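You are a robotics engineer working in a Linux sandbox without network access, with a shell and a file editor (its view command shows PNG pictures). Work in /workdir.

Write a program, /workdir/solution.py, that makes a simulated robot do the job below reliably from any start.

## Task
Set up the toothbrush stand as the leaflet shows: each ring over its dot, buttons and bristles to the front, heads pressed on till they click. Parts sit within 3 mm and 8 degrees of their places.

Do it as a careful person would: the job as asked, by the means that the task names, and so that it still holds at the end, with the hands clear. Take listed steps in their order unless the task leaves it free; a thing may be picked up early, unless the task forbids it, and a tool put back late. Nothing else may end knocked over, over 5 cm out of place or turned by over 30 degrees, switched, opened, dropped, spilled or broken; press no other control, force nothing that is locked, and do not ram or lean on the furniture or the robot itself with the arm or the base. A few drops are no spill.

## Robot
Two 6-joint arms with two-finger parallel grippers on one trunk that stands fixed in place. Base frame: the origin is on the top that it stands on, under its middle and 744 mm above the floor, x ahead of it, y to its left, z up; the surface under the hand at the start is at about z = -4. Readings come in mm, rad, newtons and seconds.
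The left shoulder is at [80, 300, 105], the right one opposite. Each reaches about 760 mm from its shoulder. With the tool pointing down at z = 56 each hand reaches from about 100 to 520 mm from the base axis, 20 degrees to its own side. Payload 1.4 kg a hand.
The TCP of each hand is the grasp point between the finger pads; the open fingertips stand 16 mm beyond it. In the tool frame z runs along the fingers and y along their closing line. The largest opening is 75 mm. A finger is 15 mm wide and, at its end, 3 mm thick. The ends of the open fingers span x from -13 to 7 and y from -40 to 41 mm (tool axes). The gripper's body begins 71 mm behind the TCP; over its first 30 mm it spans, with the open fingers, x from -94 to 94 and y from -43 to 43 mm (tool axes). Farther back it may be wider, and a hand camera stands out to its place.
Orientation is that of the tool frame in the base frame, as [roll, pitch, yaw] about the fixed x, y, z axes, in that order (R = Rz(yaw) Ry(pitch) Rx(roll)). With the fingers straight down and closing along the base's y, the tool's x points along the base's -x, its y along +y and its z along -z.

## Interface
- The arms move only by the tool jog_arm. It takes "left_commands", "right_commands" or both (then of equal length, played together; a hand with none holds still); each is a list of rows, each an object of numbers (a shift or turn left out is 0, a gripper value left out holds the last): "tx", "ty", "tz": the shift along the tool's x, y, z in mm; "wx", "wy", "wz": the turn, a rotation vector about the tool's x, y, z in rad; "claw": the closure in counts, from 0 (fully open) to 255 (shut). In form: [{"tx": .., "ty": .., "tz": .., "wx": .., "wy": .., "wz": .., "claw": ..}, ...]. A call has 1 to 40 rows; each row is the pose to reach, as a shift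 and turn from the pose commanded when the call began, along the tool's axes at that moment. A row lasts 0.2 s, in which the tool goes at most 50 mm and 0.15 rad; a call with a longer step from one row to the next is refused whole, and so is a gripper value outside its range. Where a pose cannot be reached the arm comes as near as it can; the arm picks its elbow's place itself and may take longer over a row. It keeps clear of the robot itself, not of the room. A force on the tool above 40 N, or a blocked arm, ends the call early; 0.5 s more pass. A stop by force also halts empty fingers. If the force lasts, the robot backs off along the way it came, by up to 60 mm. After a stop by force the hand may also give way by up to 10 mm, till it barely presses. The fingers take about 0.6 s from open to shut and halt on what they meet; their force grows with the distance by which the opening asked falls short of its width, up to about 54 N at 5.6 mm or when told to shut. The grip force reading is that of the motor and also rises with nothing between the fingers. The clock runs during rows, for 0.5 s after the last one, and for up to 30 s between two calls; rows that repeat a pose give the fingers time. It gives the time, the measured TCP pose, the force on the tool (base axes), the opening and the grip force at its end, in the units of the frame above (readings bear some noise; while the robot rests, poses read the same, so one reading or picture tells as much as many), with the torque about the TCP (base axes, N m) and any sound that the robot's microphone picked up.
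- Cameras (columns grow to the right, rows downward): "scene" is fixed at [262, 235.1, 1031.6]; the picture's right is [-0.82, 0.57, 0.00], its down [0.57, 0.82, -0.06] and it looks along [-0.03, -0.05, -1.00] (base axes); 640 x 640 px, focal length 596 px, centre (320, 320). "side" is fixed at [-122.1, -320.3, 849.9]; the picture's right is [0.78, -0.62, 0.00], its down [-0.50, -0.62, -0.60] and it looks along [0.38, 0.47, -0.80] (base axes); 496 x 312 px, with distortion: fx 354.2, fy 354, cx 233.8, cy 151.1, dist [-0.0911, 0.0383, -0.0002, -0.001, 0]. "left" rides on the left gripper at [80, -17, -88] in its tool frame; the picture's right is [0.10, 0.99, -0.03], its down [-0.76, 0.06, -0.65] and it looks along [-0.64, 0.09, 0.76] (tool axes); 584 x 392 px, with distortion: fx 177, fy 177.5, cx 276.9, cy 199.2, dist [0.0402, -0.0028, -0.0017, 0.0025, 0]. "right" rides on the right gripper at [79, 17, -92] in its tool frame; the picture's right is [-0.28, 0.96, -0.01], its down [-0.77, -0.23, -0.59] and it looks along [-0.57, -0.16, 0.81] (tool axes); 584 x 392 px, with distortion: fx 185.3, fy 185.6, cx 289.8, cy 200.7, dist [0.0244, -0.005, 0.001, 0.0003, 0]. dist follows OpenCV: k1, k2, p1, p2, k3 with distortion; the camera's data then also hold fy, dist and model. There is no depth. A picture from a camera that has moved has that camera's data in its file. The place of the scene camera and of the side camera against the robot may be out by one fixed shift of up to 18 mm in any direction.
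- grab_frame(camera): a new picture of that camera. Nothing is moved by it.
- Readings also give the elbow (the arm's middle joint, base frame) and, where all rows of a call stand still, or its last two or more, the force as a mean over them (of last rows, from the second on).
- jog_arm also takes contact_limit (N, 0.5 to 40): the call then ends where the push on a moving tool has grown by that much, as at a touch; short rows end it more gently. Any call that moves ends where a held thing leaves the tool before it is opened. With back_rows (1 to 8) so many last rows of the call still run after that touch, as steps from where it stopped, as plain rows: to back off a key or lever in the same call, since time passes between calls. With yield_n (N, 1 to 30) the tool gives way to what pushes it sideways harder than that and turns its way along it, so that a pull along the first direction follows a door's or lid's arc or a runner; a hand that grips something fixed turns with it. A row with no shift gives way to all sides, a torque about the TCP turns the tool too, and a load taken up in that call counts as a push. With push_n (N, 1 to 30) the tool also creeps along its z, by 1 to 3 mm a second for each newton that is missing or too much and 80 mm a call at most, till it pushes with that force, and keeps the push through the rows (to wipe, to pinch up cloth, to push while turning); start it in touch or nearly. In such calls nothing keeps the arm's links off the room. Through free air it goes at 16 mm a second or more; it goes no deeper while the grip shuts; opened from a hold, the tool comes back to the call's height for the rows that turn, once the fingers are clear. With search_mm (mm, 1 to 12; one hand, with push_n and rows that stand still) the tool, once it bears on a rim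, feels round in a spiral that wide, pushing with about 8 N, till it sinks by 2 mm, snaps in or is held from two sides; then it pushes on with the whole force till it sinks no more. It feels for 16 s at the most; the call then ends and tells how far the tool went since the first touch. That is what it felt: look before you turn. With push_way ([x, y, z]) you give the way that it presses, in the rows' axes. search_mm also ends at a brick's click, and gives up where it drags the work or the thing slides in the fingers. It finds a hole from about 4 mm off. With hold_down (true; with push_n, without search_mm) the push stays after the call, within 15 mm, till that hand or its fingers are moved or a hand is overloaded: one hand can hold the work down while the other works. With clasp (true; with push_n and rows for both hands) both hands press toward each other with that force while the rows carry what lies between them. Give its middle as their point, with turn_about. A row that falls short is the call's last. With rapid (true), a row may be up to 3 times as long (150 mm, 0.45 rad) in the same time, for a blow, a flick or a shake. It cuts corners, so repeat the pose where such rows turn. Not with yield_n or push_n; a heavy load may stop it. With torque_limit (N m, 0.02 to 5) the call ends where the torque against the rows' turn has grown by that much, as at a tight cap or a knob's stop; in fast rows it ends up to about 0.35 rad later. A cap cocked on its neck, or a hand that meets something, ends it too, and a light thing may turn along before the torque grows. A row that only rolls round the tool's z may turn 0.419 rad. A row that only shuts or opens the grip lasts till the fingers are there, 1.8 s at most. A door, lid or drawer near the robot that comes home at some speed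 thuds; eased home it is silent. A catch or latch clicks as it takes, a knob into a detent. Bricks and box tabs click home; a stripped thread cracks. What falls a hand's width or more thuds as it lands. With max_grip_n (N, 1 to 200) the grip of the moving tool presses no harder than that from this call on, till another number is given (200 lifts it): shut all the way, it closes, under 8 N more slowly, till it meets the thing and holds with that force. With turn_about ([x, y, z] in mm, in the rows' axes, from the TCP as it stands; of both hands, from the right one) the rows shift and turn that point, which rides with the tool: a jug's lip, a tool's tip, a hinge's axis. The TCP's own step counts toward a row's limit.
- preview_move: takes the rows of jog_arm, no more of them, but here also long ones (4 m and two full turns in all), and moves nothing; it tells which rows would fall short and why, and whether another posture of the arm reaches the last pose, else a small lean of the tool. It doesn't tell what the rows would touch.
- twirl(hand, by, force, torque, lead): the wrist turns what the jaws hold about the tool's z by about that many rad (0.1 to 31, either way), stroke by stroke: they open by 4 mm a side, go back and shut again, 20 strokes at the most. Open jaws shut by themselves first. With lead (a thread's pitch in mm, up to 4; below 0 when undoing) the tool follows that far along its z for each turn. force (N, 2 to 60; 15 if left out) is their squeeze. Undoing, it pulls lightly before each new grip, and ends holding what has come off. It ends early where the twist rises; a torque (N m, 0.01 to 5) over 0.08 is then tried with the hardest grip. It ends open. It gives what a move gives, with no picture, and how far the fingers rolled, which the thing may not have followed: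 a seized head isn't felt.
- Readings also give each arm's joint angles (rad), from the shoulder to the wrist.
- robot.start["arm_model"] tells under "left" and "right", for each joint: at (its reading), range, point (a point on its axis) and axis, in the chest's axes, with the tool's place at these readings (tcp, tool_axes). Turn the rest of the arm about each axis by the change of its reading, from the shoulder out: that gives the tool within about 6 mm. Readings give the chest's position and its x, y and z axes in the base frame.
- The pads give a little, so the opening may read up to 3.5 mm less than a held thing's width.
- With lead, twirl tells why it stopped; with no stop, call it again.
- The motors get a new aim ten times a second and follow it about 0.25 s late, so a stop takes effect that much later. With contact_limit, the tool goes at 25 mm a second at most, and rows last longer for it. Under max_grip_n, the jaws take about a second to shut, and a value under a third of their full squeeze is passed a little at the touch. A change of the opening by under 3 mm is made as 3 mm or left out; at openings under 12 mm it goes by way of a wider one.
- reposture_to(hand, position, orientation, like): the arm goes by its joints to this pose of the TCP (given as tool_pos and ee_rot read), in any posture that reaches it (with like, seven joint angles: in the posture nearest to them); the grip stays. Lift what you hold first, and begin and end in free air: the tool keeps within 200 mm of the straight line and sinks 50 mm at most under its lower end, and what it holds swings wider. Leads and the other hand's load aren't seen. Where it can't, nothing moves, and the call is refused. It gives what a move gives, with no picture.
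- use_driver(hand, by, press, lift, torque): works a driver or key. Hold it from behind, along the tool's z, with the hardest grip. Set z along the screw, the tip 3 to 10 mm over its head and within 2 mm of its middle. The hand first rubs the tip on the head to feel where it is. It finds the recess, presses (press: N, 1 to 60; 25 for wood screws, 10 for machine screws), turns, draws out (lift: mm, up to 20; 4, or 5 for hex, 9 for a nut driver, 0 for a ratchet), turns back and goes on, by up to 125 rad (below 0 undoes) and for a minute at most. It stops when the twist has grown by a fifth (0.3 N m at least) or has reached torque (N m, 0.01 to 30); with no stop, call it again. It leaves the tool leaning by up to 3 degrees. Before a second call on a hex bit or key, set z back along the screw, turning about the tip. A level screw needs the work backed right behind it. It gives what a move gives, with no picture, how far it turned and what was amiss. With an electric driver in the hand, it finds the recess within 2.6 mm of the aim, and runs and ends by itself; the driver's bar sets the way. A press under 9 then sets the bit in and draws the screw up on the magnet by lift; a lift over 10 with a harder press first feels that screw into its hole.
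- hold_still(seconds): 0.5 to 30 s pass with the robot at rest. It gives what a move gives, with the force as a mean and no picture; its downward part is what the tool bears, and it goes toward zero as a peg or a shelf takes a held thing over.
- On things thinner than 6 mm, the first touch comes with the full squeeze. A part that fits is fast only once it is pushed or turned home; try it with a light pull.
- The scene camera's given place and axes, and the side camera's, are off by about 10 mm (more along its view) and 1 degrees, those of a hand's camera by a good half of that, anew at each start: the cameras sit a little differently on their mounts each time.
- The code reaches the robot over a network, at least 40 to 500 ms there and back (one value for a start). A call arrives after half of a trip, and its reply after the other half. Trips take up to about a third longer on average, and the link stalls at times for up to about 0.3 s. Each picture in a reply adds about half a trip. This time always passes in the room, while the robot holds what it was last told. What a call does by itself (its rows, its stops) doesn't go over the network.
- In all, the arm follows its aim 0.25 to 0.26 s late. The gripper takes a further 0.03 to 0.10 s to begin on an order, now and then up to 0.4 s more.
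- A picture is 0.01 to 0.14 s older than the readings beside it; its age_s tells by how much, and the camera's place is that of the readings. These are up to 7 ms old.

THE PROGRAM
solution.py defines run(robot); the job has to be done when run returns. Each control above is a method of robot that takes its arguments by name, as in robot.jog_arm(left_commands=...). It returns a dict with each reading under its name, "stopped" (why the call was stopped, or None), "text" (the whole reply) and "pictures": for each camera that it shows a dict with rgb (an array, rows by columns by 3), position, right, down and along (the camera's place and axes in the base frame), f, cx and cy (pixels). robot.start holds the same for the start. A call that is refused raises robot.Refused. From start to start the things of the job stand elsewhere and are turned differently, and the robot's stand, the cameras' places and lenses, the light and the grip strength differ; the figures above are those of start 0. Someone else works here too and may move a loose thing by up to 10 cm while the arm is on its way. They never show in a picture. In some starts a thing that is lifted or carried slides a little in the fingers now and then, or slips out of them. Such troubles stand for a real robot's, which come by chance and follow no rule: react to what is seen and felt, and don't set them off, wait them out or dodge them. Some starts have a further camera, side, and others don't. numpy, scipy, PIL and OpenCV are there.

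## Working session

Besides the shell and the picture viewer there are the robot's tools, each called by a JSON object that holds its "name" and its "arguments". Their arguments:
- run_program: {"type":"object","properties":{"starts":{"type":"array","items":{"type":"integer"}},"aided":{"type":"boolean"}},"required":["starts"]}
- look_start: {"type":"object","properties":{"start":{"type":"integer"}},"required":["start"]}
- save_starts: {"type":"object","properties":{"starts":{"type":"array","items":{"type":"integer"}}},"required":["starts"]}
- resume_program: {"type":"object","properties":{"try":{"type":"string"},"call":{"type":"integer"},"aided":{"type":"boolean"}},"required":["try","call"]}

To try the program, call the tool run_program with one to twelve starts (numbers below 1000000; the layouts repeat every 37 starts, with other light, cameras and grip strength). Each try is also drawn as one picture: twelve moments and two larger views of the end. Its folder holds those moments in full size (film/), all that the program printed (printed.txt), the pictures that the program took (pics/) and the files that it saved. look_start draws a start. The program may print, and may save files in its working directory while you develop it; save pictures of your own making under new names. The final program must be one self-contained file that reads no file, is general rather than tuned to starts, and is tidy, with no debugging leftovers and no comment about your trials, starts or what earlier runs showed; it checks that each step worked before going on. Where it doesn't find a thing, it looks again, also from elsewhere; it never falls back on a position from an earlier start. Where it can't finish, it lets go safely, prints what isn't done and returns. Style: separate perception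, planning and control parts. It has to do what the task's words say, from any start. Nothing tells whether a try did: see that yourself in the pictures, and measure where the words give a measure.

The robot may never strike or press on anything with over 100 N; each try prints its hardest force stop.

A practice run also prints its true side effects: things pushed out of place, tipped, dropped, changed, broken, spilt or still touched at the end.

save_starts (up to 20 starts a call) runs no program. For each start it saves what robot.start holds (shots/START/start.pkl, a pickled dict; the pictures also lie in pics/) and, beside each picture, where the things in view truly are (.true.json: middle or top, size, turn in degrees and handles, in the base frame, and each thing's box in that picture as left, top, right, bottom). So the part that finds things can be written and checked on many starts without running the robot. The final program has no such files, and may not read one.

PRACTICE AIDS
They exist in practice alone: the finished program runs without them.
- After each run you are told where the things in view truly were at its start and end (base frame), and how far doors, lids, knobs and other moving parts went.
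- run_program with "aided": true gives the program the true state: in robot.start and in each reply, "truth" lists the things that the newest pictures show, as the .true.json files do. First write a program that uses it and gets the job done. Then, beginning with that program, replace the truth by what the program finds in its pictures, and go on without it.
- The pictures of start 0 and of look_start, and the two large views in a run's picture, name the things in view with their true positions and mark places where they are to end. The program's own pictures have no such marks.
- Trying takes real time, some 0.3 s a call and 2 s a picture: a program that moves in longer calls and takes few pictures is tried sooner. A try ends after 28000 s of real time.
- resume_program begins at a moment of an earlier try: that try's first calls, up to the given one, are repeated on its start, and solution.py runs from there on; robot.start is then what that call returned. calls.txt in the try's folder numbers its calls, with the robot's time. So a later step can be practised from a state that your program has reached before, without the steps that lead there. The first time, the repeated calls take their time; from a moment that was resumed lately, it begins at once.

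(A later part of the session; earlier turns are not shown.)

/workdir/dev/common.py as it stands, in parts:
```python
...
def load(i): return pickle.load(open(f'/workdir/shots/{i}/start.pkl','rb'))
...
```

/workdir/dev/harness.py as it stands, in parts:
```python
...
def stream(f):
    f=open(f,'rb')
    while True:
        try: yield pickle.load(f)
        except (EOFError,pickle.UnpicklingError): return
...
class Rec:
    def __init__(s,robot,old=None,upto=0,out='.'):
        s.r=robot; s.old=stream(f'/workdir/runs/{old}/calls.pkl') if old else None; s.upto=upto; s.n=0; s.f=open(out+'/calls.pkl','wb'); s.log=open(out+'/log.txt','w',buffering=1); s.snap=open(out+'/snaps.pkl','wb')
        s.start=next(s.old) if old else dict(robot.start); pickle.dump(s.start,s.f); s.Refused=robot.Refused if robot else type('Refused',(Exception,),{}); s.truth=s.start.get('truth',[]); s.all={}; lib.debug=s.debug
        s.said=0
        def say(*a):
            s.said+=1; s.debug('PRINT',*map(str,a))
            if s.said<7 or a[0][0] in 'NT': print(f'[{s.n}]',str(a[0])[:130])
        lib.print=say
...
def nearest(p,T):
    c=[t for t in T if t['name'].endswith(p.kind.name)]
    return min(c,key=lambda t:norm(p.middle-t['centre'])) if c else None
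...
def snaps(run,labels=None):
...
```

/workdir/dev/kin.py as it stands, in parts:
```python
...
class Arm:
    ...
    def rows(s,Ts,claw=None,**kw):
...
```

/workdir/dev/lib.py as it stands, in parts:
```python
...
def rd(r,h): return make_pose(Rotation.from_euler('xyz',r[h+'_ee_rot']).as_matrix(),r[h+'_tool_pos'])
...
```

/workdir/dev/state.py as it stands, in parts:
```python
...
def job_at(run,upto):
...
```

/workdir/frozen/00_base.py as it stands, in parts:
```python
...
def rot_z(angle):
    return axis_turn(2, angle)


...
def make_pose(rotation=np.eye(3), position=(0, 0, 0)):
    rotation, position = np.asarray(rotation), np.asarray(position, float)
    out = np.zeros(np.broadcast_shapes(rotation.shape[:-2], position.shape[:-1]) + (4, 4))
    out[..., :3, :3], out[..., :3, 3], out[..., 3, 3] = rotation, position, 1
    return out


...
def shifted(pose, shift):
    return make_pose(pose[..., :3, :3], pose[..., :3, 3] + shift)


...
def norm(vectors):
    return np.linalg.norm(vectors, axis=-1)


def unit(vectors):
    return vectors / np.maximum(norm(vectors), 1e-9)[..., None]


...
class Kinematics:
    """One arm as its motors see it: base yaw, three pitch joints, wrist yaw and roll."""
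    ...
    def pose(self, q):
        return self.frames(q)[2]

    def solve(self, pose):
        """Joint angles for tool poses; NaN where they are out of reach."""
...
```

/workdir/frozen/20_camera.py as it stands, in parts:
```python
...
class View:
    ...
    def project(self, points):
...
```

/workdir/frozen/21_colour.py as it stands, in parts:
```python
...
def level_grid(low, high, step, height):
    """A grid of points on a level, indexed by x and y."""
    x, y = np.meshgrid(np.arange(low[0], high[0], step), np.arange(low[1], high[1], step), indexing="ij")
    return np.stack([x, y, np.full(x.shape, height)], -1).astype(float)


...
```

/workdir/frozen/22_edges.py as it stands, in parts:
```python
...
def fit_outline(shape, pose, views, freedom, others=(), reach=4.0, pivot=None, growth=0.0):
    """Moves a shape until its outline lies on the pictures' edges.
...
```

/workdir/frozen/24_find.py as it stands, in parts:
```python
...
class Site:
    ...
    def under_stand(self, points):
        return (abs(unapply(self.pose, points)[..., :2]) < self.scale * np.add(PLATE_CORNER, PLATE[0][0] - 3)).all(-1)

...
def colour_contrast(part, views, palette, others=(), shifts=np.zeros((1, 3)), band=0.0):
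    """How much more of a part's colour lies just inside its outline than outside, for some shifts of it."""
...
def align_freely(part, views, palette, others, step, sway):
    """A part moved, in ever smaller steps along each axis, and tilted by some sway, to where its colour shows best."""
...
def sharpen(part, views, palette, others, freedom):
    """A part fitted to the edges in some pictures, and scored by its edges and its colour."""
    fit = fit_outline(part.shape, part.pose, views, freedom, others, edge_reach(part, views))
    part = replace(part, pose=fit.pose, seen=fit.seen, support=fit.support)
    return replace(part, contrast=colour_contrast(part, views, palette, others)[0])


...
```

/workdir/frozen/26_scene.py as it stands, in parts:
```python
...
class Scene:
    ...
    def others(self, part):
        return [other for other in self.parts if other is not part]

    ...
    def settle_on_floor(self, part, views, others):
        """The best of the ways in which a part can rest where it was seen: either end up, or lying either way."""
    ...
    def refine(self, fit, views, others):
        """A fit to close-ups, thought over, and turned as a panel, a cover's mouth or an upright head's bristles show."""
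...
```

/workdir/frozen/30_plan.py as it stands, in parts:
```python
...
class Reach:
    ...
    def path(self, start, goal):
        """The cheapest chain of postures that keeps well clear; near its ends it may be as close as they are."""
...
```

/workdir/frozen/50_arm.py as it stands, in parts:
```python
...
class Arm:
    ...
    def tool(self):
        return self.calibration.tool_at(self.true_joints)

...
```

View /workdir/pics/a.png

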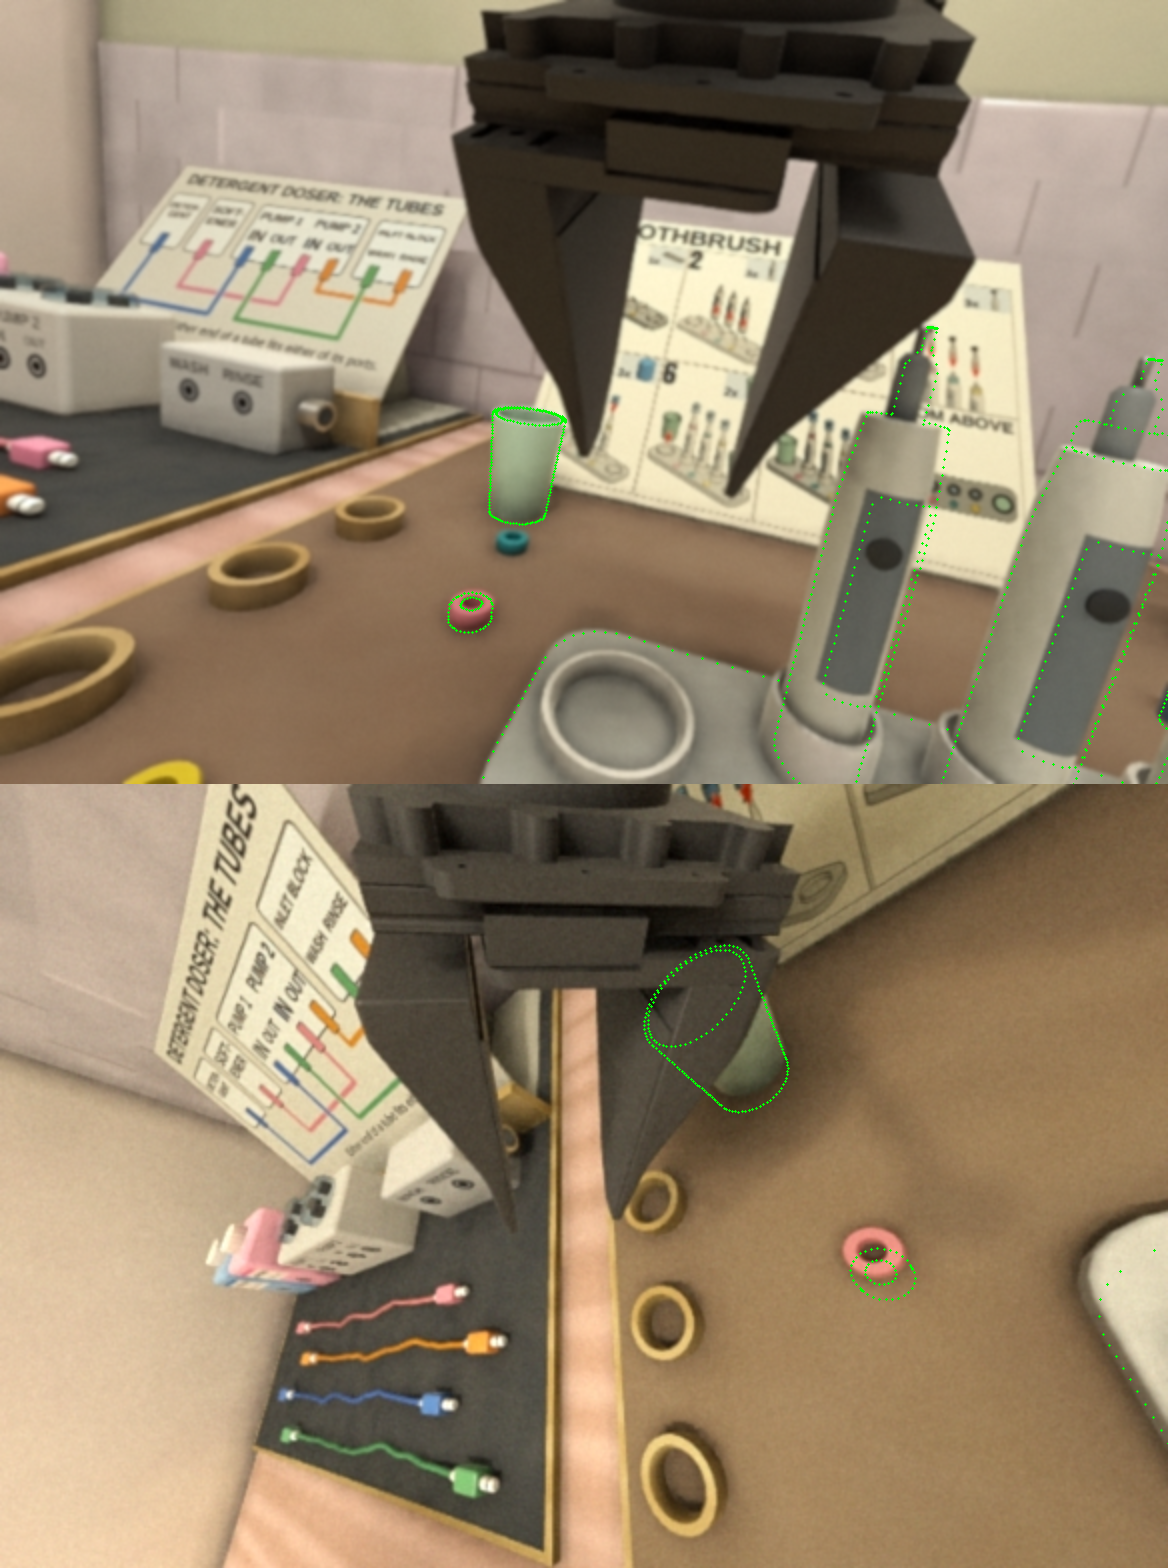

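```bash
cd /workdir/dev && sed -n 150,278p ../src/20_camera.py; cat > u3.py <<'EOF'
from state import *
J=job_at('037_start66',346)
np.set_printoptions(precision=1)
for h,a in J.rig.arms.items():
    v=a.calibration.values; print(h,'off',1e3*v[:6],'sag',1e3*v[6:12],'lash',1e3*v[12:18],'mount',v[18:21],1e3*v[21:24],'foot',v[24:27],1e3*v[27:]); print(1e3*a.drag)
EOF
python u3.py; ls -d ../runs/03[0-2]_* | wc -l; ls ../runs/0[23]*/snaps.pkl | wc -l
```

```text
    def joints_for(self, tool):
        return self.kinematics.solve(invert(self.foot) @ tool)

    def motor_joints(self, joints):
        return joints - self.values[:6]

    def slack(self, joints):
        return self.kinematics.slack(self.motor_joints(joints)) - 0.015

    def camera_with_slopes(self, posture, scatter):
        """The camera's pose, and its shift and turn per calibration value and per joint."""
        points, axes, flange = self.kinematics.frames(self.true_joints(posture) + scatter)
        camera = self.foot @ flange @ self.mount
        eye, rotation = camera[:3, 3], camera[:3, :3]
        by_joint = np.vstack([np.cross(axes, eye - points).T, axes.T])
        by_foot = np.eye(6)
        by_foot[:3, 3:] = np.cross(np.eye(3), eye - self.kinematics.base).T
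        by_value = np.hstack([by_joint @ self.joint_terms(posture), np.kron(np.eye(2), rotation), by_foot])
        by_value[:3, :6] -= self.home_slopes
        return camera, by_value, by_joint


def match_features(views):
    """Picture features, as rows of view index and undistorted place, and pairs that look alike."""
    sift = cv2.SIFT_create(nfeatures=900, contrastThreshold=0.02, enable_precise_upscale=True)
    features, looks = [], []
    for index, view in enumerate(views):
        free = cv2.erode((~view.blocked).astype(np.uint8), np.ones((11, 11)))
        keys, look = sift.detectAndCompute(cv2.cvtColor(view.rgb, cv2.COLOR_RGB2GRAY), free)
        if len(keys) > 10:
            features.append(np.c_[np.full(len(keys), index), view.straighten([key.pt for key in keys])])
            looks.append(np.sqrt(look / look.sum(1, keepdims=True)))
    firsts = np.cumsum([0] + [len(look) for look in looks])
    pairs = []
    for i, j in itertools.combinations(range(len(looks)), 2):
        likeness = looks[i] @ looks[j].T
        rows, best = np.arange(len(likeness)), likeness.argmax(1)
        top = likeness[rows, best]
        mutual = top >= likeness.max(0)[best]
        likeness[rows, best] = 0
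        good = mutual & (1 - top < 0.45 * (1 - likeness.max(1)))
        pairs.append(np.c_[rows[good] + firsts[i], best[good] + firsts[j]])
    return np.vstack(features), np.vstack(pairs)


def link_tracks(views, features, pairs, tolerance):
    """Landmarks from those pairs whose rays meet; returns sightings, their landmarks and the places."""
    owner = features[:, 0].astype(int)
    poses = np.array([view.pose for view in views])[owner]
    eyes = poses[:, :3, 3]
    rays = unit(np.einsum("nij,nj->ni", poses[:, :3, :3], np.c_[features[:, 1:], np.ones(len(owner))]))
    a, b = pairs.T
    baseline = unit(eyes[b] - eyes[a])
    miss = abs((unit(np.cross(baseline, rays[a])) * rays[b]).sum(1))
    converge = ((rays[a] - rays[b]) * baseline).sum(1) > -tolerance
    a, b = pairs[(miss < tolerance) & converge].T
    count, track = connected_components(coo_matrix((np.ones(len(a)), (a, b)), (len(owner),) * 2), False)
    across = np.eye(3) - rays[:, :, None] * rays[:, None, :]
    normal, right = np.zeros((count, 3, 3)), np.zeros((count, 3))
    np.add.at(normal, track, across)
    np.add.at(right, track, np.einsum("nij,nj->ni", across, eyes))
    places = np.linalg.solve(normal + 1e-9 * np.eye(3), right[..., None])[..., 0]
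    sizes = np.bincount(track)
    agrees = norm(unit(places[track] - eyes) - rays) < 2 * tolerance
    sound = (np.bincount(track, agrees) >= np.maximum(3, 0.7 * sizes))
    sound &= np.linalg.eigvalsh(normal)[:, 0] > 0.003 * sizes
    keep = sound[track] & agrees & (norm(places[track] - eyes) > 60)
    used, track = np.unique(track[keep], return_inverse=True)
    return features[keep], track, places[used]


def adjust_bundle(views, calibrations, sightings, track, places, scatter, first_width):
    """Fits calibration values, each picture's joint scatter and the landmarks to the sightings."""
    owner, count, marks = sightings[:, 0].astype(int), len(views), len(places)
    size = len(ArmCalibration.EXPECTED)
    focal = np.array([view.focal[0] for view in views])[owner, None]
    prior = 1 / np.r_[np.tile(ArmCalibration.SPREAD, 2), np.tile(ArmCalibration.SCATTER, count)] ** 2
    for width in np.maximum(first_width * 0.7 ** np.arange(14), 0.5):
        chain = np.zeros((6 * count, len(prior)))
        for i, view in enumerate(views):
            view.pose, by_value, by_joint = calibrations[view.name].camera_with_slopes(view.posture, scatter[i])
            first = size * HANDS.index(view.name)
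            chain[6 * i:6 * i + 6, first:first + size] = by_value
            chain[6 * i:6 * i + 6, 2 * size + 6 * i:2 * size + 6 * i + 6] = by_joint
        poses = np.array([view.pose for view in views])[owner]
        offsets = places[track] - poses[:, :3, 3]
        local = np.einsum("nji,nj->ni", poses[:, :3, :3], offsets)
        depth = np.maximum(local[:, 2:], 20)
        errors = (local[:, :2] / depth - sightings[:, 1:]) * focal
        weights = 1 / (1 + (norm(errors) / width) ** 2) / max(width, 0.6) ** 2
        lens = np.concatenate([np.broadcast_to(np.eye(2), (len(local), 2, 2)), -(local[:, :2] / depth)[..., None]], 2)
        by_place = (lens * (focal / depth)[..., None]) @ poses[:, :3, :3].transpose(0, 2, 1)
        slopes = np.concatenate([-by_place, np.cross(by_place, offsets[:, None]), by_place], 2)
        blocks = slopes.transpose(0, 2, 1) @ slopes * weights[:, None, None]
        pulls = np.einsum("nki,nk,n->ni", slopes, errors, weights)
        own, mixed = np.zeros((count, 6, 6)), np.zeros((count, marks, 6, 3))
        mark_blocks = np.tile(1e-5 * np.eye(3), (marks, 1, 1))
        view_pull, mark_pull = np.zeros((count, 6)), np.zeros((marks, 3))
        np.add.at(own, owner, blocks[:, :6, :6])
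        np.add.at(mixed, (owner, track), blocks[:, :6, 6:])
        np.add.at(mark_blocks, track, blocks[:, 6:, 6:])
        np.add.at(view_pull, owner, pulls[:, :6])
        np.add.at(mark_pull, track, pulls[:, 6:])
        mark_inverse = np.linalg.inv(mark_blocks)
        scaled = (mixed @ mark_inverse).transpose(0, 2, 1, 3).reshape(6 * count, -1)
        mixed = mixed.transpose(0, 2, 1, 3).reshape(6 * count, -1)
        reduced = block_diag(*own) - scaled @ mixed.T
        strain = np.concatenate([calibrations[hand].values - ArmCalibration.EXPECTED for hand in HANDS]
                                + [scatter.ravel()])
        step = -np.linalg.solve(chain.T @ reduced @ chain + np.diag(prior),
                                chain.T @ (view_pull.ravel() - scaled @ mark_pull.ravel()) + prior * strain)
        mark_pull += (mixed.T @ (chain @ step)).reshape(-1, 3)
        places -= np.einsum("nij,nj->ni", mark_inverse, mark_pull)
        for k, hand in enumerate(HANDS):
            calibrations[hand].values += step[k * size:(k + 1) * size]
        scatter += step[2 * size:].reshape(-1, 6)
    return norm(errors)


def calibrate_arms(views, calibrations):
    """Calibrates both arms from hand pictures of the still scene; returns the sound landmarks."""
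    features, pairs = match_features(views)
    scatter = np.zeros((len(views), 6))
    for tolerance, width in ((0.07, 10.0), (0.012, 2.0), (0.006, 0.5)):
        sightings, track, places = link_tracks(views, features, pairs, tolerance)
        errors = adjust_bundle(views, calibrations, sightings, track, places, scatter, width)
    debug("calibration", len(places), len(errors), np.median(errors), scatter.std(0) * 1e3)
    return places[np.bincount(track, errors < 0.8) >= 4]
left off [  8.2   4.1 -12.3 -25.   31.5  33.6] sag [ 0.   1.   0.9  3.3 16.4  0. ] lash [-2.1 -0.5 -0.5 -0.5 -0.8 -1.5] mount [-1.7 -0.2 -3.2] [ 0.1 -1.9  9.3] foot [ 0.7 -0.6 -0.1] [  4.6 -16.3   0.1]
[[  1.5  14.8   9.9  12.6  17.    5.5]
 [ -3.7  -9.2 -20.3 -11.6 -17.  -13.6]]
right off [ -3.3   8.9  -3.6  67.6 -11.2 -19.2] sag [ 0.   0.7  1.3  4.9 16.5 -0. ] lash [-2.3 -0.7 -0.6 -0.4 -0.5 -1.2] mount [-2.8 -1.3 -4.7] [ 2.2 -2.6 -0.3] foot [-0.7  0.6  0.1] [ -4.3 -17.7  -0. ]
[[  5.1  15.3  12.2   9.   12.2  10. ]
 [ -8.6 -15.2 -17.9 -13.3 -16.3 -12.8]]
22
68
```

```bash
cd /workdir/dev && cat > u4.py <<'EOF'
from harness import *
lib.debug=lambda *a:None
out=[]
for run in sorted(glob.glob('/workdir/runs/'+sys.argv[1])):
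    run=os.path.basename(run); rows=[]
    for label,n,V,S,p,T in snaps(run,'examine'):
        t=nearest(p,T)
        if not t or norm(p.middle-t['centre'])>15 or t['tilt']>3 or p.lying: continue
        for v in V[-2:]:
            v.doubt=.05; q=replace(p,pose=make_pose(rot_z(np.radians(t['yaw']-90)),p.pose[:3,3])); o=S.others(p)
            ray=unit(q.middle-v.eye); a=unit(np.cross(ray,[.1,.2,1])); b=np.cross(ray,a); fr=np.zeros((6,2)); fr[:3]=6*np.c_[a,b]
            sh=(level_grid((-10,-10),(11,11),1.25,0).reshape(-1,3)[:,:2]@np.array([a,b])); c=colour_contrast(q,[v],S.palette,o,sh)
            f=max((sharpen(replace(q,pose=shifted(q.pose,s)),[v],S.palette,o,fr) for s in (0*a,sh[c.argmax()])),key=lambda f:f.score)
            if f.score>.6: rows.append(dict(run=run,n=n,kind=p.kind.name,hand=v.name,q=v.posture.joints,pull=v.posture.pull,ray=ray,err=f.middle-t['centre'],score=f.score,pix=v.project(f.middle),dist=norm(q.middle-v.eye)))
    if not rows: continue
    A=np.array([np.eye(3)-np.outer(r['ray'],r['ray']) for r in rows]); E=np.array([r['err'] for r in rows]); off=np.linalg.solve(A.sum(0),np.einsum('nij,nj->i',A,E))
    for r,a in zip(rows,A): r['e']=a@(r['err']-off)
    e=np.array([norm(r['e']) for r in rows]); print(run,len(rows),off,np.percentile(e,[50,90,100]),flush=True); out+=rows
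pickle.dump(out,open(f'/workdir/dev/cache/viewerr_{sys.argv[2]}.pkl','wb'))
EOF
(python u4.py '03[01]_*' a > /tmp/a.txt & python u4.py '03[27]_*' b > /tmp/b.txt; wait); cat /tmp/a.txt /tmp/b.txt; python - <<'EOF'
import pickle,numpy as np
np.set_printoptions(precision=2,suppress=True,linewidth=200)
R=sum((pickle.load(open(f'/workdir/dev/cache/viewerr_{x}.pkl','rb')) for x in 'ab'),[])
R.sort(key=lambda r:-np.linalg.norm(r['e'])); print(len(R))
for r in R[:16]: print(r['run'],r['n'],r['kind'],r['hand'],r['q'],(1e3*r['pull']).round(),r['e'].round(1),round(r['score'],2),r['pix'].round(),round(r['dist']))
EOF
```

```text
030_start54 31 [1.61 0.27 1.  ] [1.55 3.29 6.19]
030_start63 33 [0.5  0.24 1.27] [1.04 1.79 2.27]
031_start29 51 [-0.93 -0.38  1.79] [0.92 1.86 2.57]
031_start37 56 [ 0.13 -0.96  1.55] [1.06 1.79 3.85]
031_start38 60 [-1.06 -0.51  1.58] [1.12 2.23 3.19]
031_start39 56 [-0.19 -0.17  0.98] [1.05 2.04 2.23]
031_start40 57 [-0.81  0.65  0.92] [1.04 2.18 3.28]
031_start41 49 [-0.01  0.02  0.21] [0.82 1.7  2.83]
031_start44 56 [-0.97 -0.52  1.37] [0.89 1.94 2.94]
031_start54 62 [ 0.83 -0.03  0.83] [ 1.56  3.3  11.38]
031_start63 60 [0.18 0.15 0.98] [1.17 1.98 3.55]
032_start44 56 [-0.79 -0.69  0.9 ] [1.03 2.15 2.95]
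032_start45 62 [-2.    1.8   0.56] [1.49 3.4  7.68]
032_start46 51 [-1.29 -0.71  1.6 ] [1.   1.83 2.7 ]
032_start48 55 [-0.47  0.05  1.17] [1.08 1.93 3.1 ]
032_start49 51 [ 2.09  1.44 -0.07] [1.36 2.85 4.35]
032_start51 52 [ 0.84 -0.21 -0.47] [1.03 2.42 3.66]
032_start52 54 [-1.26  0.2   2.5 ] [0.96 1.68 2.27]
032_start53 53 [0.86 0.62 0.37] [1.15 2.29 3.26]
032_start55 58 [0.59 0.56 0.18] [1.18 2.07 2.83]
032_start57 64 [-1.21  0.65  1.99] [1.27 2.1  3.95]
032_start58 50 [-1.28  0.5   2.66] [0.91 1.73 2.34]
037_start60 21 [-0.22  1.05  0.88] [0.95 2.38 2.72]
037_start66 17 [-1.    0.03  2.32] [0.93 2.1  2.82]
1215
031_start54 334 head left [-0.72  0.9   0.7   1.41  0.96  0.65] [  6.  27. -22.  16.  18.  10.] [-10.7  -3.2   2.3] 0.78 [383.  74.] 125
032_start45 153 handle right [ 0.98 -0.28  2.11  0.72  0.18 -0.02] [ 1.  6.  9. 13. -2.  5.] [ 3.5 -0.3  6.8] 0.65 [118. 142.] 127
032_start45 196 ring left [-0.39  0.13  1.98  0.5   0.67 -0.48] [  2.  14.  10.  15. -16. -12.] [ 6.7 -0.5  2.8] 0.72 [487. 144.] 176
031_start54 289 head left [-1.16  0.2   1.95  0.09 -0.3  -0.71] [  3. -19.  16. -23. -10.  -9.] [ 3.2 -3.6  3.9] 0.6 [435. 132.] 119
030_start54 374 head left [-0.68  0.38  1.86 -0.07  0.47 -1.14] [ -8.   6.  11. -20.   8. -13.] [ 0.8 -6.1  0.6] 0.92 [489. 154.] 133
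030_start54 177 handle left [ 1.03 -0.5   2.07  1.39  0.06  1.26] [10. -4.  9.  7. 12. -6.] [4.1 1.1 4.5] 0.79 [293. 181.] 209
032_start45 115 handle right [-0.18  0.22  1.85  1.29 -1.1  -0.  ] [ -6.  13.   9.  12. -19.   1.] [1.9 4.7 2.1] 0.64 [141. 153.] 145
032_start49 563 cover right [ 0.73 -0.01  1.95  1.4  -0.79 -0.22] [  6.  14.  11.   7. -16.  -4.] [-4.2 -1.2  0.1] 0.81 [276. 123.] 271
032_start45 383 head right [-0.98 -1.12  2.78  0.43  0.22  1.17] [  2.  -3.  12. -17.  11.  11.] [-2.   3.3 -1. ] 0.88 [ 63. 146.] 119
032_start57 384 head right [ 1.18 -0.15  2.12  0.57  0.61  0.73] [ -1. -16.  17.  17.  13.  11.] [ 0.3  3.9 -0.2] 0.75 [222.  64.] 141
032_start49 489 cover right [ 0.33  0.13  1.79  1.02 -0.95 -0.7 ] [ -7.  15. -12.   9. -23. -14.] [-3.5 -0.8 -1.6] 0.8 [221.  59.] 197
031_start37 362 head right [ 1.05  0.09  1.49  0.53  0.22 -0.35] [ 5. 13. 15. 12.  4.  8.] [ 1.4 -1.4 -3.3] 0.76 [437.  84.] 132
032_start49 489 cover right [ 0.48 -0.02  2.11  0.24 -0.44  1.04] [ -5. -21.  14. -14.   5. -10.] [-3.6 -0.8 -0.8] 0.79 [ 88. 120.] 175
032_start45 192 handle left [-0.78  0.22  1.7   0.66  0.16 -1.51] [  1. -22.  11. -15. -11. -12.] [3.6 0.  0.9] 0.63 [395. 161.] 154
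031_start54 114 handle left [ 1.11 -0.12  1.94  0.94  0.51  1.16] [-4. 16.  5. 10. -9.  6.] [2.3 1.7 2.4] 0.71 [172. 120.] 152
032_start51 529 cover right [ 1.18 -0.16  2.13  1.34  0.85  1.8 ] [ 3. -9. 11. -9. 16.  1.] [-0.8 -2.2  2.8] 0.87 [156.  93.] 198
```

```bash
cd /workdir/dev && python - <<'EOF'
import pickle,numpy as np
np.set_printoptions(precision=2,suppress=True,linewidth=200)
R=sum((pickle.load(open(f'/workdir/dev/cache/viewerr_{x}.pkl','rb')) for x in 'ab'),[])
R.sort(key=lambda r:r['q'][2])
for r in R[:22]: print(r['run'],r['n'],r['kind'],r['hand'],r['q'],(1e3*r['pull']).round(),r['e'].round(1))
EOF
cat > u5.py <<'EOF'
from harness import *
run,a,b=sys.argv[1],int(sys.argv[2]),int(sys.argv[3]); h=sys.argv[4]
S=stream(f'/workdir/runs/{run}/calls.pkl'); st=next(S); K=Kinematics(st,h); print(K.bend,K.lengths)
for i,(n,k,r) in enumerate(S,1):
    if i>b: break
    if i>=a: print(i,n,r.get('t'),np.array(r.get(h+'_joint angles',[]))[[0,1,3,4,5,6]] if h+'_joint angles' in r else '',K.solve(rd(r,h)) if h+'_tool_pos' in r else '',r.get(h+'_tool_pos'),r.get(h+'_wrist_force'),[p['position'] for p in r.get('pictures',{}).values()])
EOF
python u5.py 031_start54 329 335 left
```

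```text
031_start37 566 cover right [ 0.69  0.88  0.56  1.25 -0.91  1.61] [ -5.   8.   8.   0. -18.   8.] [ 1.   0.8 -0.6]
031_start63 641 cover right [ 0.98  0.62  0.57  1.18 -0.56 -0.47] [ 5.  5. 18. -7.  8. -6.] [-0.2 -0.1  0.1]
032_start53 329 head right [ 1.13  0.68  0.6   1.    0.2  -0.87] [  3.  13. -11.  20.  10.   7.] [ 1.8  0.1 -0.9]
031_start38 634 cover right [ 0.84  0.75  0.61  1.06 -0.45  1.29] [ -5.  23. -27.  20. -15.   7.] [0.6 0.3 0. ]
032_start57 431 head right [-0.87  0.95  0.63  1.24 -0.73  0.62] [  5.   5.  16. -23. -20.  -2.] [ 0.6 -0.5  0.1]
031_start40 433 head right [ 0.74  0.7   0.65  1.04 -0.49  1.12] [ -4.   3.  23.  -8. -14.  12.] [2.6 1.2 0.5]
031_start63 535 head right [ 0.99  0.64  0.65  1.24 -0.18 -0.02] [ -1.  26. -43.  29.  10.  13.] [ 0.7 -0.2 -0.3]
031_start38 638 cup right [ 0.81  1.02  0.66  0.21 -0.72  1.68] [ -5.  20. -16. -18.  10.  13.] [0.1 1.4 0.1]
032_start57 214 handle left [-0.95  0.82  0.66  0.91  0.16 -1.46] [ 3. 20. -6. -2. -2. -7.] [-0.1 -1.  -0.1]
031_start54 560 cover right [ 0.77  0.72  0.67  1.2  -0.58  1.23] [ 4. 12. -3.  5. 14. 14.] [0.4 0.6 0.1]
032_start46 487 cover right [ 0.66  0.79  0.68  1.39 -0.57  1.43] [ -2.  16. -16.  13. -21.  10.] [ 1.5  0.5 -0.7]
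032_start48 889 cup right [ 0.85  0.74  0.69  0.81 -0.01 -1.47] [  6.  27. -18.  21.   5.  -8.] [0.3 1.8 1.1]
031_start54 334 head left [-0.72  0.9   0.7   1.41  0.96  0.65] [  6.  27. -22.  16.  18.  10.] [-10.7  -3.2   2.3]
031_start54 564 cup right [ 0.69  0.89  0.7   0.92 -0.53  1.41] [ -2.  24. -42.  33. -18.  -8.] [-1.4  1.4  0.1]
032_start53 86 handle right [ 1.03  0.99  0.71  0.35 -0.79 -1.89] [ -7.  18. -22. -11. -22. -12.] [ 0.1 -1.1 -1.7]
031_start41 438 cover right [ 0.83  0.67  0.72  1.1  -0.45  1.04] [ -1.  15. -13.   8. -15.  15.] [ 0.1 -0.1  0. ]
031_start40 546 cover left [-0.91  0.69  0.75  1.32  0.42  1.63] [  3.  23. -15.  20.   7.   6.] [-1.8  1.1 -0.3]
032_start46 572 cup left [-0.63  0.78  0.75  1.2  -0.02 -0.18] [  5.  31. -30.  18.  15. -10.] [-0.7 -0.2 -0.4]
032_start53 374 head right [ 0.67  0.84  0.76  1.33 -0.92  1.43] [ -2.  28. -25.  10. -18.  -2.] [ 1.5  0.9 -0.8]
031_start39 402 head right [ 0.64  0.79  0.76  1.27 -0.77  0.98] [ -2.  17. -23.  19. -11.  -2.] [-0.   1.3  0.2]
031_start44 340 head right [ 0.86  0.76  0.76  0.76 -1.23  0.82] [  3.  26. -36.  28. -13.   1.] [0.1 0.2 0.1]
032_start45 268 ring right [ 1.    0.78  0.78  1.23 -0.53  0.18] [  1.  30. -30.  20. -12. -11.] [ 1.2 -0.1  0.2]
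0.24038981215295108 (np.float64(20.000999975001257), np.float64(263.9921589744665), np.float64(252.24797323269019), np.float64(73.98559225324414))
329 jog_arm 727.9 [ 0.22 -0.82  2.11  1.17  1.13 -1.88] [-0.22 -0.82  2.11  1.17  0.45  1.88] [257.1, 221.7, 230.9] [-0.8, -0.7, 0.5] []
330 grab_frame None   None None [array([266.4, 338.2, 276.7])]
331 jog_arm 739.8 [0.83 0.37 1.59 0.54 1.6  1.41] [-0.83  0.37  1.59  0.54 -0.03 -1.41] [369.4, -98.8, 113.5] [-2.0, 1.2, -0.1] []
332 grab_frame None   None None [array([ 266.1, -116.8,  182.7])]
333 jog_arm 745.6 [ 0.72  0.9   0.7   1.41  0.61 -0.65] [-0.72  0.89  0.7   1.4   0.96  0.65] [330.1, -96.3, 129.6] [-3.1, 0.9, -1.1] []
334 grab_frame None   None None [array([338.8,  28.9, 135.7])]
335 jog_arm 754.4 [-1.31 -0.6   1.72  1.38  1.56 -0.06] [ 1.31 -0.6   1.72  1.38  0.    0.05] [104.0, 468.7, 266.4] [-0.2, 0.8, 0.6] []
```

```bash
cd /workdir/dev && cat > u6.py <<'EOF'
from harness import *
lib.debug=lambda *a:None
out=[]; rng=np.random.default_rng(0)
def aside(S,p,v):
    o=S.others(p); v.doubt=.05
    here=sharpen(p,[v],S.palette,o,3*np.eye(6,3))
    fit=fit_outline(p.shape,p.pose,[v],3*np.eye(6,3),o,5); h2=replace(p,pose=fit.pose,seen=fit.seen,support=fit.support); h2.contrast=colour_contrast(h2,[v],S.palette,o)[0]
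    alt=sharpen(align_freely(p,[v],S.palette,o,(6,6,0),0),[v],S.palette,o,3*np.eye(6,3))
    ray=unit(p.middle-v.eye); d=lambda a,b:norm(np.cross(a.middle-b.middle,ray))
    return [h2.score,h2.support,h2.seen,d(h2,p),alt.score,alt.support,alt.seen,d(alt,p),d(alt,h2)]
for run in sorted(glob.glob('/workdir/runs/'+sys.argv[1])):
    run=os.path.basename(run)
    for label,n,V,S,p,T in snaps(run,'at grip'):
        t=nearest(p,T); v=V[0]
        back=unit(np.cross(v.tool[:3,1],UP))*rng.choice([-1,1])
        out.append((run,n,p.kind.name,p.lying,p.middle-t['centre'] if t else None,aside(S,p,v),aside(S,replace(p,pose=shifted(p.pose,9*back)) ,v) if not S.parts.remove(p) else 0))
pickle.dump(out,open(f'/workdir/dev/cache/grip_{sys.argv[2]}.pkl','wb'))
EOF
(python u6.py '03[01]_*' a & python u6.py '03[27]_*' b; wait); cat > u7.py <<'EOF'
import pickle,numpy as np
np.set_printoptions(precision=2,suppress=True,linewidth=200)
R=sum((pickle.load(open(f'/workdir/dev/cache/grip_{x}.pkl','rb')) for x in 'ab'),[])
for k in ('handle','ring','head','cover','cup'):
    A=np.array([r[5] for r in R if r[2]==k]); B=np.array([r[6] for r in R if r[2]==k]); print(k,len(A))
    for q in (0,3,50,97,100): print('  ',q,np.percentile(A,q,0),'|',np.percentile(B,q,0))
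for r in R:
    a=r[5]
    if a[4]>a[0]+.08 and a[8]>2 or min(a[1],a[2])<.55: print(r[0],r[1],r[2],r[3],r[4],np.array(a))
EOF
python u7.py
```

```text
handle 86
   0 [0.3  0.59 0.55 0.05 0.   0.08 0.5  0.33 0.  ] | [0.18 0.34 0.55 0.13 0.   0.22 0.53 0.23 0.23]
   3 [0.34 0.66 0.62 0.24 0.03 0.24 0.55 0.41 0.01] | [0.21 0.49 0.61 0.34 0.07 0.26 0.58 0.96 0.77]
   50 [0.52 0.87 0.84 1.13 0.47 0.67 0.79 3.52 3.07] | [0.42 0.72 0.83 1.39 0.46 0.7  0.78 5.31 4.67]
   97 [0.89 0.98 0.9  2.42 0.88 0.98 0.95 9.17 9.04] | [ 0.68  0.87  0.95  3.56  0.88  0.98  0.93 10.13 10.26]
   100 [ 0.92  0.99  1.    3.05  0.92  0.99  1.   12.06 12.42] | [ 0.78  0.93  1.    5.06  0.92  0.99  1.   13.05 15.48]
ring 74
   0 [0.35 0.79 1.   0.07 0.3  0.53 1.   0.07 0.  ] | [0.1  0.28 0.95 0.13 0.39 0.52 1.   1.51 0.23]
   3 [0.52 0.9  1.   0.13 0.46 0.74 1.   0.12 0.  ] | [0.12 0.35 1.   0.19 0.44 0.59 1.   2.43 1.24]
   50 [0.85 0.98 1.   0.92 0.86 0.98 1.   0.94 0.01] | [0.28 0.57 1.   0.82 0.86 0.98 1.   5.4  5.11]
   97 [0.93 1.   1.   1.78 0.93 1.   1.   2.62 2.02] | [0.49 0.77 1.   2.22 0.93 1.   1.   8.67 8.34]
   100 [0.98 1.   1.   2.09 0.97 1.   1.   4.31 3.83] | [0.72 0.83 1.   2.41 0.97 1.   1.   9.33 8.37]
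head 90
   0 [0.19 0.44 0.67 0.16 0.   0.2  0.41 0.29 0.  ] | [0.15 0.44 0.61 0.28 0.05 0.26 0.27 0.39 0.01]
   3 [0.21 0.61 0.72 0.25 0.1  0.28 0.45 0.44 0.01] | [0.18 0.47 0.73 0.36 0.13 0.3  0.36 0.73 0.08]
   50 [0.38 0.9  1.   0.87 0.43 0.65 0.78 6.74 6.86] | [0.37 0.85 1.   1.2  0.4  0.62 0.81 7.41 6.81]
   97 [ 0.82  0.97  1.    1.78  0.82  0.96  1.   15.19 15.23] | [ 0.65  0.97  1.    2.55  0.82  0.96  1.   15.91 15.32]
   100 [ 0.94  1.    1.    2.31  0.94  0.98  1.   15.7  16.14] | [ 0.67  0.98  1.    2.86  0.94  0.98  1.   16.45 16.03]
cover 75
   0 [0.58 0.58 1.   0.05 0.6  0.64 0.97 0.1  0.  ] | [0.   0.09 0.9  0.17 0.6  0.61 0.97 1.08 0.02]
   3 [0.61 0.7  1.   0.15 0.62 0.7  1.   0.24 0.01] | [0.16 0.3  0.96 0.39 0.62 0.71 1.   1.32 0.05]
   50 [0.79 0.86 1.   0.93 0.78 0.82 1.   0.98 0.08] | [0.66 0.74 1.   1.52 0.79 0.83 1.   2.65 1.06]
   97 [0.97 0.99 1.   2.26 0.96 0.99 1.   2.68 1.32] | [0.88 0.93 1.   3.12 0.96 0.99 1.   8.81 7.73]
   100 [0.99 1.   1.   2.66 0.99 1.   1.   3.01 1.57] | [0.91 0.96 1.   3.49 0.99 1.   1.   9.81 9.25]
cup 43
   0 [0.29 0.45 0.73 0.11 0.5  0.48 0.73 0.24 0.  ] | [0.   0.14 0.74 0.05 0.53 0.53 0.73 0.67 0.02]
   3 [0.71 0.74 0.82 0.19 0.55 0.57 0.81 0.33 0.  ] | [0.02 0.23 0.75 0.21 0.55 0.56 0.82 0.95 0.03]
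   50 [0.83 0.92 0.94 0.81 0.78 0.8  0.95 1.27 0.7 ] | [0.57 0.68 0.93 1.8  0.78 0.84 0.95 4.37 2.78]
   97 [0.91 0.98 0.98 1.75 0.9  0.97 1.   3.99 3.66] | [0.83 0.89 1.   4.49 0.91 0.96 1.   8.62 8.07]
   100 [ 0.94  0.99  0.99  2.14  0.94  0.99  1.   10.01  9.65] | [0.84 0.93 1.   5.52 0.91 0.98 1.   8.95 8.24]
030_start54 385 head False [ 1.46 -7.57 -1.05] [0.31 0.62 0.78 0.46 0.45 0.66 0.82 8.96 9.37]
031_start29 200 handle False [-1.94  0.54  1.62] [0.39 0.89 0.85 1.63 0.52 0.74 0.87 2.38 2.49]
031_start29 387 head False [ 0.02 -0.47  1.5 ] [ 0.21  0.84  1.    1.04  0.46  0.54  0.53 14.32 14.88]
031_start37 393 head False [ 0.54 -0.01  2.42] [ 0.22  0.9   1.    0.8   0.41  0.52  0.51 14.48 15.28]
031_start37 441 head True [-1.08 -1.68  4.74] [0.54 0.86 0.9  1.   0.68 0.75 0.87 6.64 7.47]
031_start39 368 head False [-0.38 -1.58  2.58] [ 0.23  0.78  1.    0.93  0.35  0.39  0.49 13.59 13.66]
031_start40 465 head False [-0.26 -0.05  0.82] [ 0.23  0.93  1.    0.63  0.4   0.53  0.54 14.57 15.09]
031_start41 331 head False [0.85 1.3  0.31] [ 0.19  0.95  1.    0.43  0.46  0.58  0.49 14.21 13.97]
031_start44 126 handle False [-1.08  0.41  0.57] [0.48 0.89 0.85 0.37 0.64 0.81 0.86 4.99 4.63]
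031_start44 325 head False [-0.08 -2.03  1.53] [ 0.26  0.89  1.    0.74  0.34  0.49  0.47 15.12 14.83]
031_start63 502 head False [-0.72  2.5   0.95] [ 0.39  0.91  1.    0.36  0.47  0.56  0.5  13.92 14.27]
032_start44 175 handle False [-0.84 -0.05  0.31] [0.49 0.89 0.85 0.68 0.62 0.77 0.86 3.84 3.37]
032_start44 407 head False [ 1.   -1.52  0.81] [ 0.38  0.92  1.    0.89  0.64  0.73  0.44 14.85 15.25]
032_start46 293 head False [-0.01 -1.39  2.43] [ 0.31  0.86  1.    0.86  0.56  0.74  0.62 11.54 11.72]
032_start46 539 cup False [ -2.62 -13.81   2.96] [ 0.29  0.45  0.88  1.27  0.79  0.79  0.84 10.01  9.65]
032_start49 447 head False [ 0.67  0.85 -0.88] [ 0.24  0.9   1.    1.12  0.4   0.54  0.5  13.12 14.22]
032_start51 422 head False [ 2.83 -1.57 -0.08] [0.25 0.92 1.   0.93 0.46 0.65 1.   3.11 3.1 ]
032_start52 436 head False [-0.31 -0.93  2.3 ] [0.43 0.94 1.   0.93 0.52 0.81 1.   3.98 4.84]
032_start52 477 head False [-1.13  0.56  1.91] [ 0.31  0.95  1.    0.88  0.44  0.65  0.52 15.27 16.14]
032_start52 523 head False [-0.1   0.67  1.36] [ 0.22  0.94  1.    1.    0.42  0.67  0.46 15.17 14.4 ]
032_start53 297 head False [ 2.09 -0.28  1.22] [0.32 0.92 1.   1.02 0.44 0.67 0.84 5.6  6.12]
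032_start55 290 head False [-45.96  42.74   0.65] [0.25 0.44 1.   0.16 0.38 0.53 1.   4.49 4.61]
032_start55 377 head False [ 1.09  0.21 -0.01] [ 0.21  0.93  1.    0.36  0.54  0.67  0.47 12.49 12.25]
032_start58 432 head False [-0.2   1.17  2.63] [ 0.25  0.87  1.    1.12  0.37  0.48  0.45 15.7  15.22]
037_start60 186 handle False [ 0.02  0.81 -0.24] [0.46 0.59 0.77 1.23 0.75 0.89 0.91 2.61 2.08]
037_start60 277 ring False [-1.61 -1.1   1.  ] [0.35 0.8  1.   0.59 0.77 0.98 1.   4.31 3.83]
037_start66 239 handle False [-0.62  0.72  1.56] [0.43 0.78 0.85 1.47 0.51 0.68 0.86 2.85 3.38]
```

```bash
cd /workdir/dev && cat > u8.py <<'EOF'
from harness import *
lib.debug=lambda *a:None
out=[]
for run in sorted(glob.glob('/workdir/runs/'+sys.argv[1])):
    run=os.path.basename(run)
    for label,n,V,S,p,T in snaps(run,'examine'):
        t=nearest(p,T)
        if not t or S.site.under_stand(p.middle) or len(V)>2: continue
        o=S.others(p); f=S.refine(S.settle_on_floor(p,V,S.parts),V,o)
        if f.score<.45: continue
        per=[sharpen(f,[v],S.palette,o,np.eye(6,3)) for v in V]
        out.append((run,n,p.kind.name,f.lying,f.middle-t['centre'],f.middle-p.middle,f.score,np.array([[x.score,x.support,x.seen,x.contrast,x.proof] for x in per])))
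pickle.dump(out,open(f'/workdir/dev/cache/agree_{sys.argv[2]}.pkl','wb'))
EOF
(python u8.py '03[01]_*' a & python u8.py '03[27]_*' b; wait); cat > u9.py <<'EOF'
import pickle,numpy as np
np.set_printoptions(precision=2,suppress=True,linewidth=200)
R=sum((pickle.load(open(f'/workdir/dev/cache/agree_{x}.pkl','rb')) for x in 'ab'),[]); print(len(R))
off={k:np.median([r[4] for r in R if r[0]==k],0) for k in {r[0] for r in R}}
for key in (lambda r:r[7][:,4].min(),lambda r:-np.linalg.norm(r[4]-off[r[0]])):
    R.sort(key=key); print()
    for r in R[:14]: print(r[0],r[1],r[2],int(r[3]),(r[4]-off[r[0]]).round(1),r[5].round(1),round(r[6],2),r[7][0],r[7][1])
EOF
python u9.py
```

```text
381

032_start45 82 handle 0 [ 1.1  2.5 -1.7] [-1.8  2.3 -1.5] 0.53 [0.88 0.97 1.   0.82 0.91] [0.12 0.28 1.   0.33 0.37]
032_start58 119 handle 0 [ 1.2  0.7 -1. ] [1.5 0.9 0.2] 0.71 [0.72 0.93 0.68 0.57 0.87] [0.27 0.31 1.   0.84 0.39]
031_start38 367 head 0 [ 3.2 -1.8 -0.5] [ 0.9 -1.1 -0.8] 0.52 [0.93 0.92 1.   0.97 0.88] [0.24 0.42 0.93 0.25 0.48]
032_start45 196 ring 0 [3.7 0.7 0.4] [1.  0.5 0.3] 0.49 [0.25 0.46 1.   0.22 0.51] [0.84 0.89 1.   0.82 0.85]
032_start55 281 head 0 [ 1.8 -0.1  0.4] [ 1.  -0.7  0.2] 0.62 [0.81 0.88 1.   0.78 0.85] [0.34 0.47 1.   0.4  0.52]
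030_start54 374 head 0 [-0.5 -8.2 -0.3] [ 1.9 -6.8 -0.3] 0.57 [0.38 0.48 1.   0.47 0.53] [0.82 0.95 1.   0.72 0.9 ]
031_start63 350 head 0 [ 1.7 -1.  -0.9] [ 1.4 -0.3 -0.3] 0.67 [0.9  0.93 1.   0.89 0.89] [0.38 0.48 1.   0.47 0.53]
031_start29 586 cup 0 [-0.1 -0.2 -1. ] [ 0.6 -0.5  0.1] 0.7 [0.93 0.94 1.   0.95 0.89] [0.47 0.5  1.   0.68 0.54]
031_start54 191 ring 0 [-1.3  2.2 -0.1] [ 0.2  1.7 -0.1] 0.62 [0.96 0.96 1.   0.96 0.91] [0.33 0.5  1.   0.33 0.54]
032_start49 631 cup 0 [ 0.  -0.2 -1.4] [ 0.3 -0.1 -1.3] 0.61 [0.51 0.51 1.   0.74 0.55] [0.54 0.61 1.   0.62 0.63]
032_start55 306 head 0 [ 0.6 -1.4 -0.4] [-0.5 -0.9 -0.4] 0.57 [0.51 0.51 1.   0.74 0.55] [0.54 0.85 0.98 0.37 0.82]
032_start53 566 cup 0 [-2.3  0.8  0.3] [-0.7  1.6 -0.2] 0.61 [0.55 0.52 1.   0.82 0.56] [0.83 0.91 1.   0.78 0.87]
032_start46 147 handle 0 [ 1.1  0.9 -1. ] [ 0.7  1.1 -0.5] 0.62 [0.56 0.7  1.   0.52 0.7 ] [0.56 0.53 1.   0.81 0.57]
031_start54 258 ring 0 [-0.3  1.4 -0.1] [ 1.4  0.5 -0.1] 0.65 [0.95 0.96 1.   0.95 0.91] [0.38 0.53 1.   0.38 0.57]

030_start54 374 head 0 [-0.5 -8.2 -0.3] [ 1.9 -6.8 -0.3] 0.57 [0.38 0.48 1.   0.47 0.53] [0.82 0.95 1.   0.72 0.9 ]
037_start60 245 ring 1 [-4.9 -1.9  5.3] [ 3.2 -2.  -8.7] 0.51 [0.45 0.6  1.   0.44 0.62] [0.61 0.58 1.   0.84 0.61]
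032_start55 532 head 1 [ 0.5 -0.1  4.2] [1.  0.7 0.9] 0.61 [0.82 0.88 1.   0.81 0.84] [0.51 0.62 1.   0.52 0.64]
032_start49 83 handle 0 [2.4 3.4 0.4] [1.5 1.4 0.1] 0.62 [0.76 0.94 0.86 0.62 0.89] [0.58 0.78 1.   0.48 0.76]
032_start49 489 cover 0 [-4.1 -0.3 -0.4] [-1.6  0.2  0.6] 0.78 [0.78 0.99 1.   0.62 0.93] [0.81 0.87 1.   0.81 0.83]
032_start57 384 head 0 [ 1.6  3.8 -0.4] [ 0.1  0.2 -0.2] 0.84 [0.93 0.94 1.   0.94 0.89] [0.73 0.9  0.87 0.62 0.86]
032_start51 529 cover 0 [ 0.  -3.8  0.8] [-0.4 -2.3  2.4] 0.8 [0.82 0.93 1.   0.73 0.89] [0.88 0.87 1.   0.94 0.83]
032_start45 196 ring 0 [3.7 0.7 0.4] [1.  0.5 0.3] 0.49 [0.25 0.46 1.   0.22 0.51] [0.84 0.89 1.   0.82 0.85]
031_start54 289 head 0 [ 0.6 -3.7  0.3] [ 1.3 -5.   0.2] 0.61 [0.91 0.92 1.   0.93 0.88] [0.59 0.81 1.   0.47 0.79]
031_start38 367 head 0 [ 3.2 -1.8 -0.5] [ 0.9 -1.1 -0.8] 0.52 [0.93 0.92 1.   0.97 0.88] [0.24 0.42 0.93 0.25 0.48]
032_start51 320 head 0 [ 0.  -3.5  1.1] [ 0.9 -1.9  1.3] 0.66 [0.77 0.92 1.   0.66 0.88] [0.57 0.72 1.   0.51 0.72]
032_start45 383 head 0 [-0.9  3.4 -0.9] [ 0.   0.5 -1.1] 0.83 [0.86 0.9  1.   0.86 0.86] [0.86 0.88 0.92 0.88 0.84]
032_start49 563 cover 0 [-3.6  0.2 -0.2] [-0.4 -0.7 -0.1] 0.68 [0.77 0.94 1.   0.64 0.89] [0.8  0.93 1.   0.7  0.89]
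031_start37 276 head 0 [ 2.6 -2.2 -0.6] [ 2.2 -0.9 -0.5] 0.77 [0.9  0.97 1.   0.85 0.91] [0.7  0.92 0.99 0.55 0.87]
```

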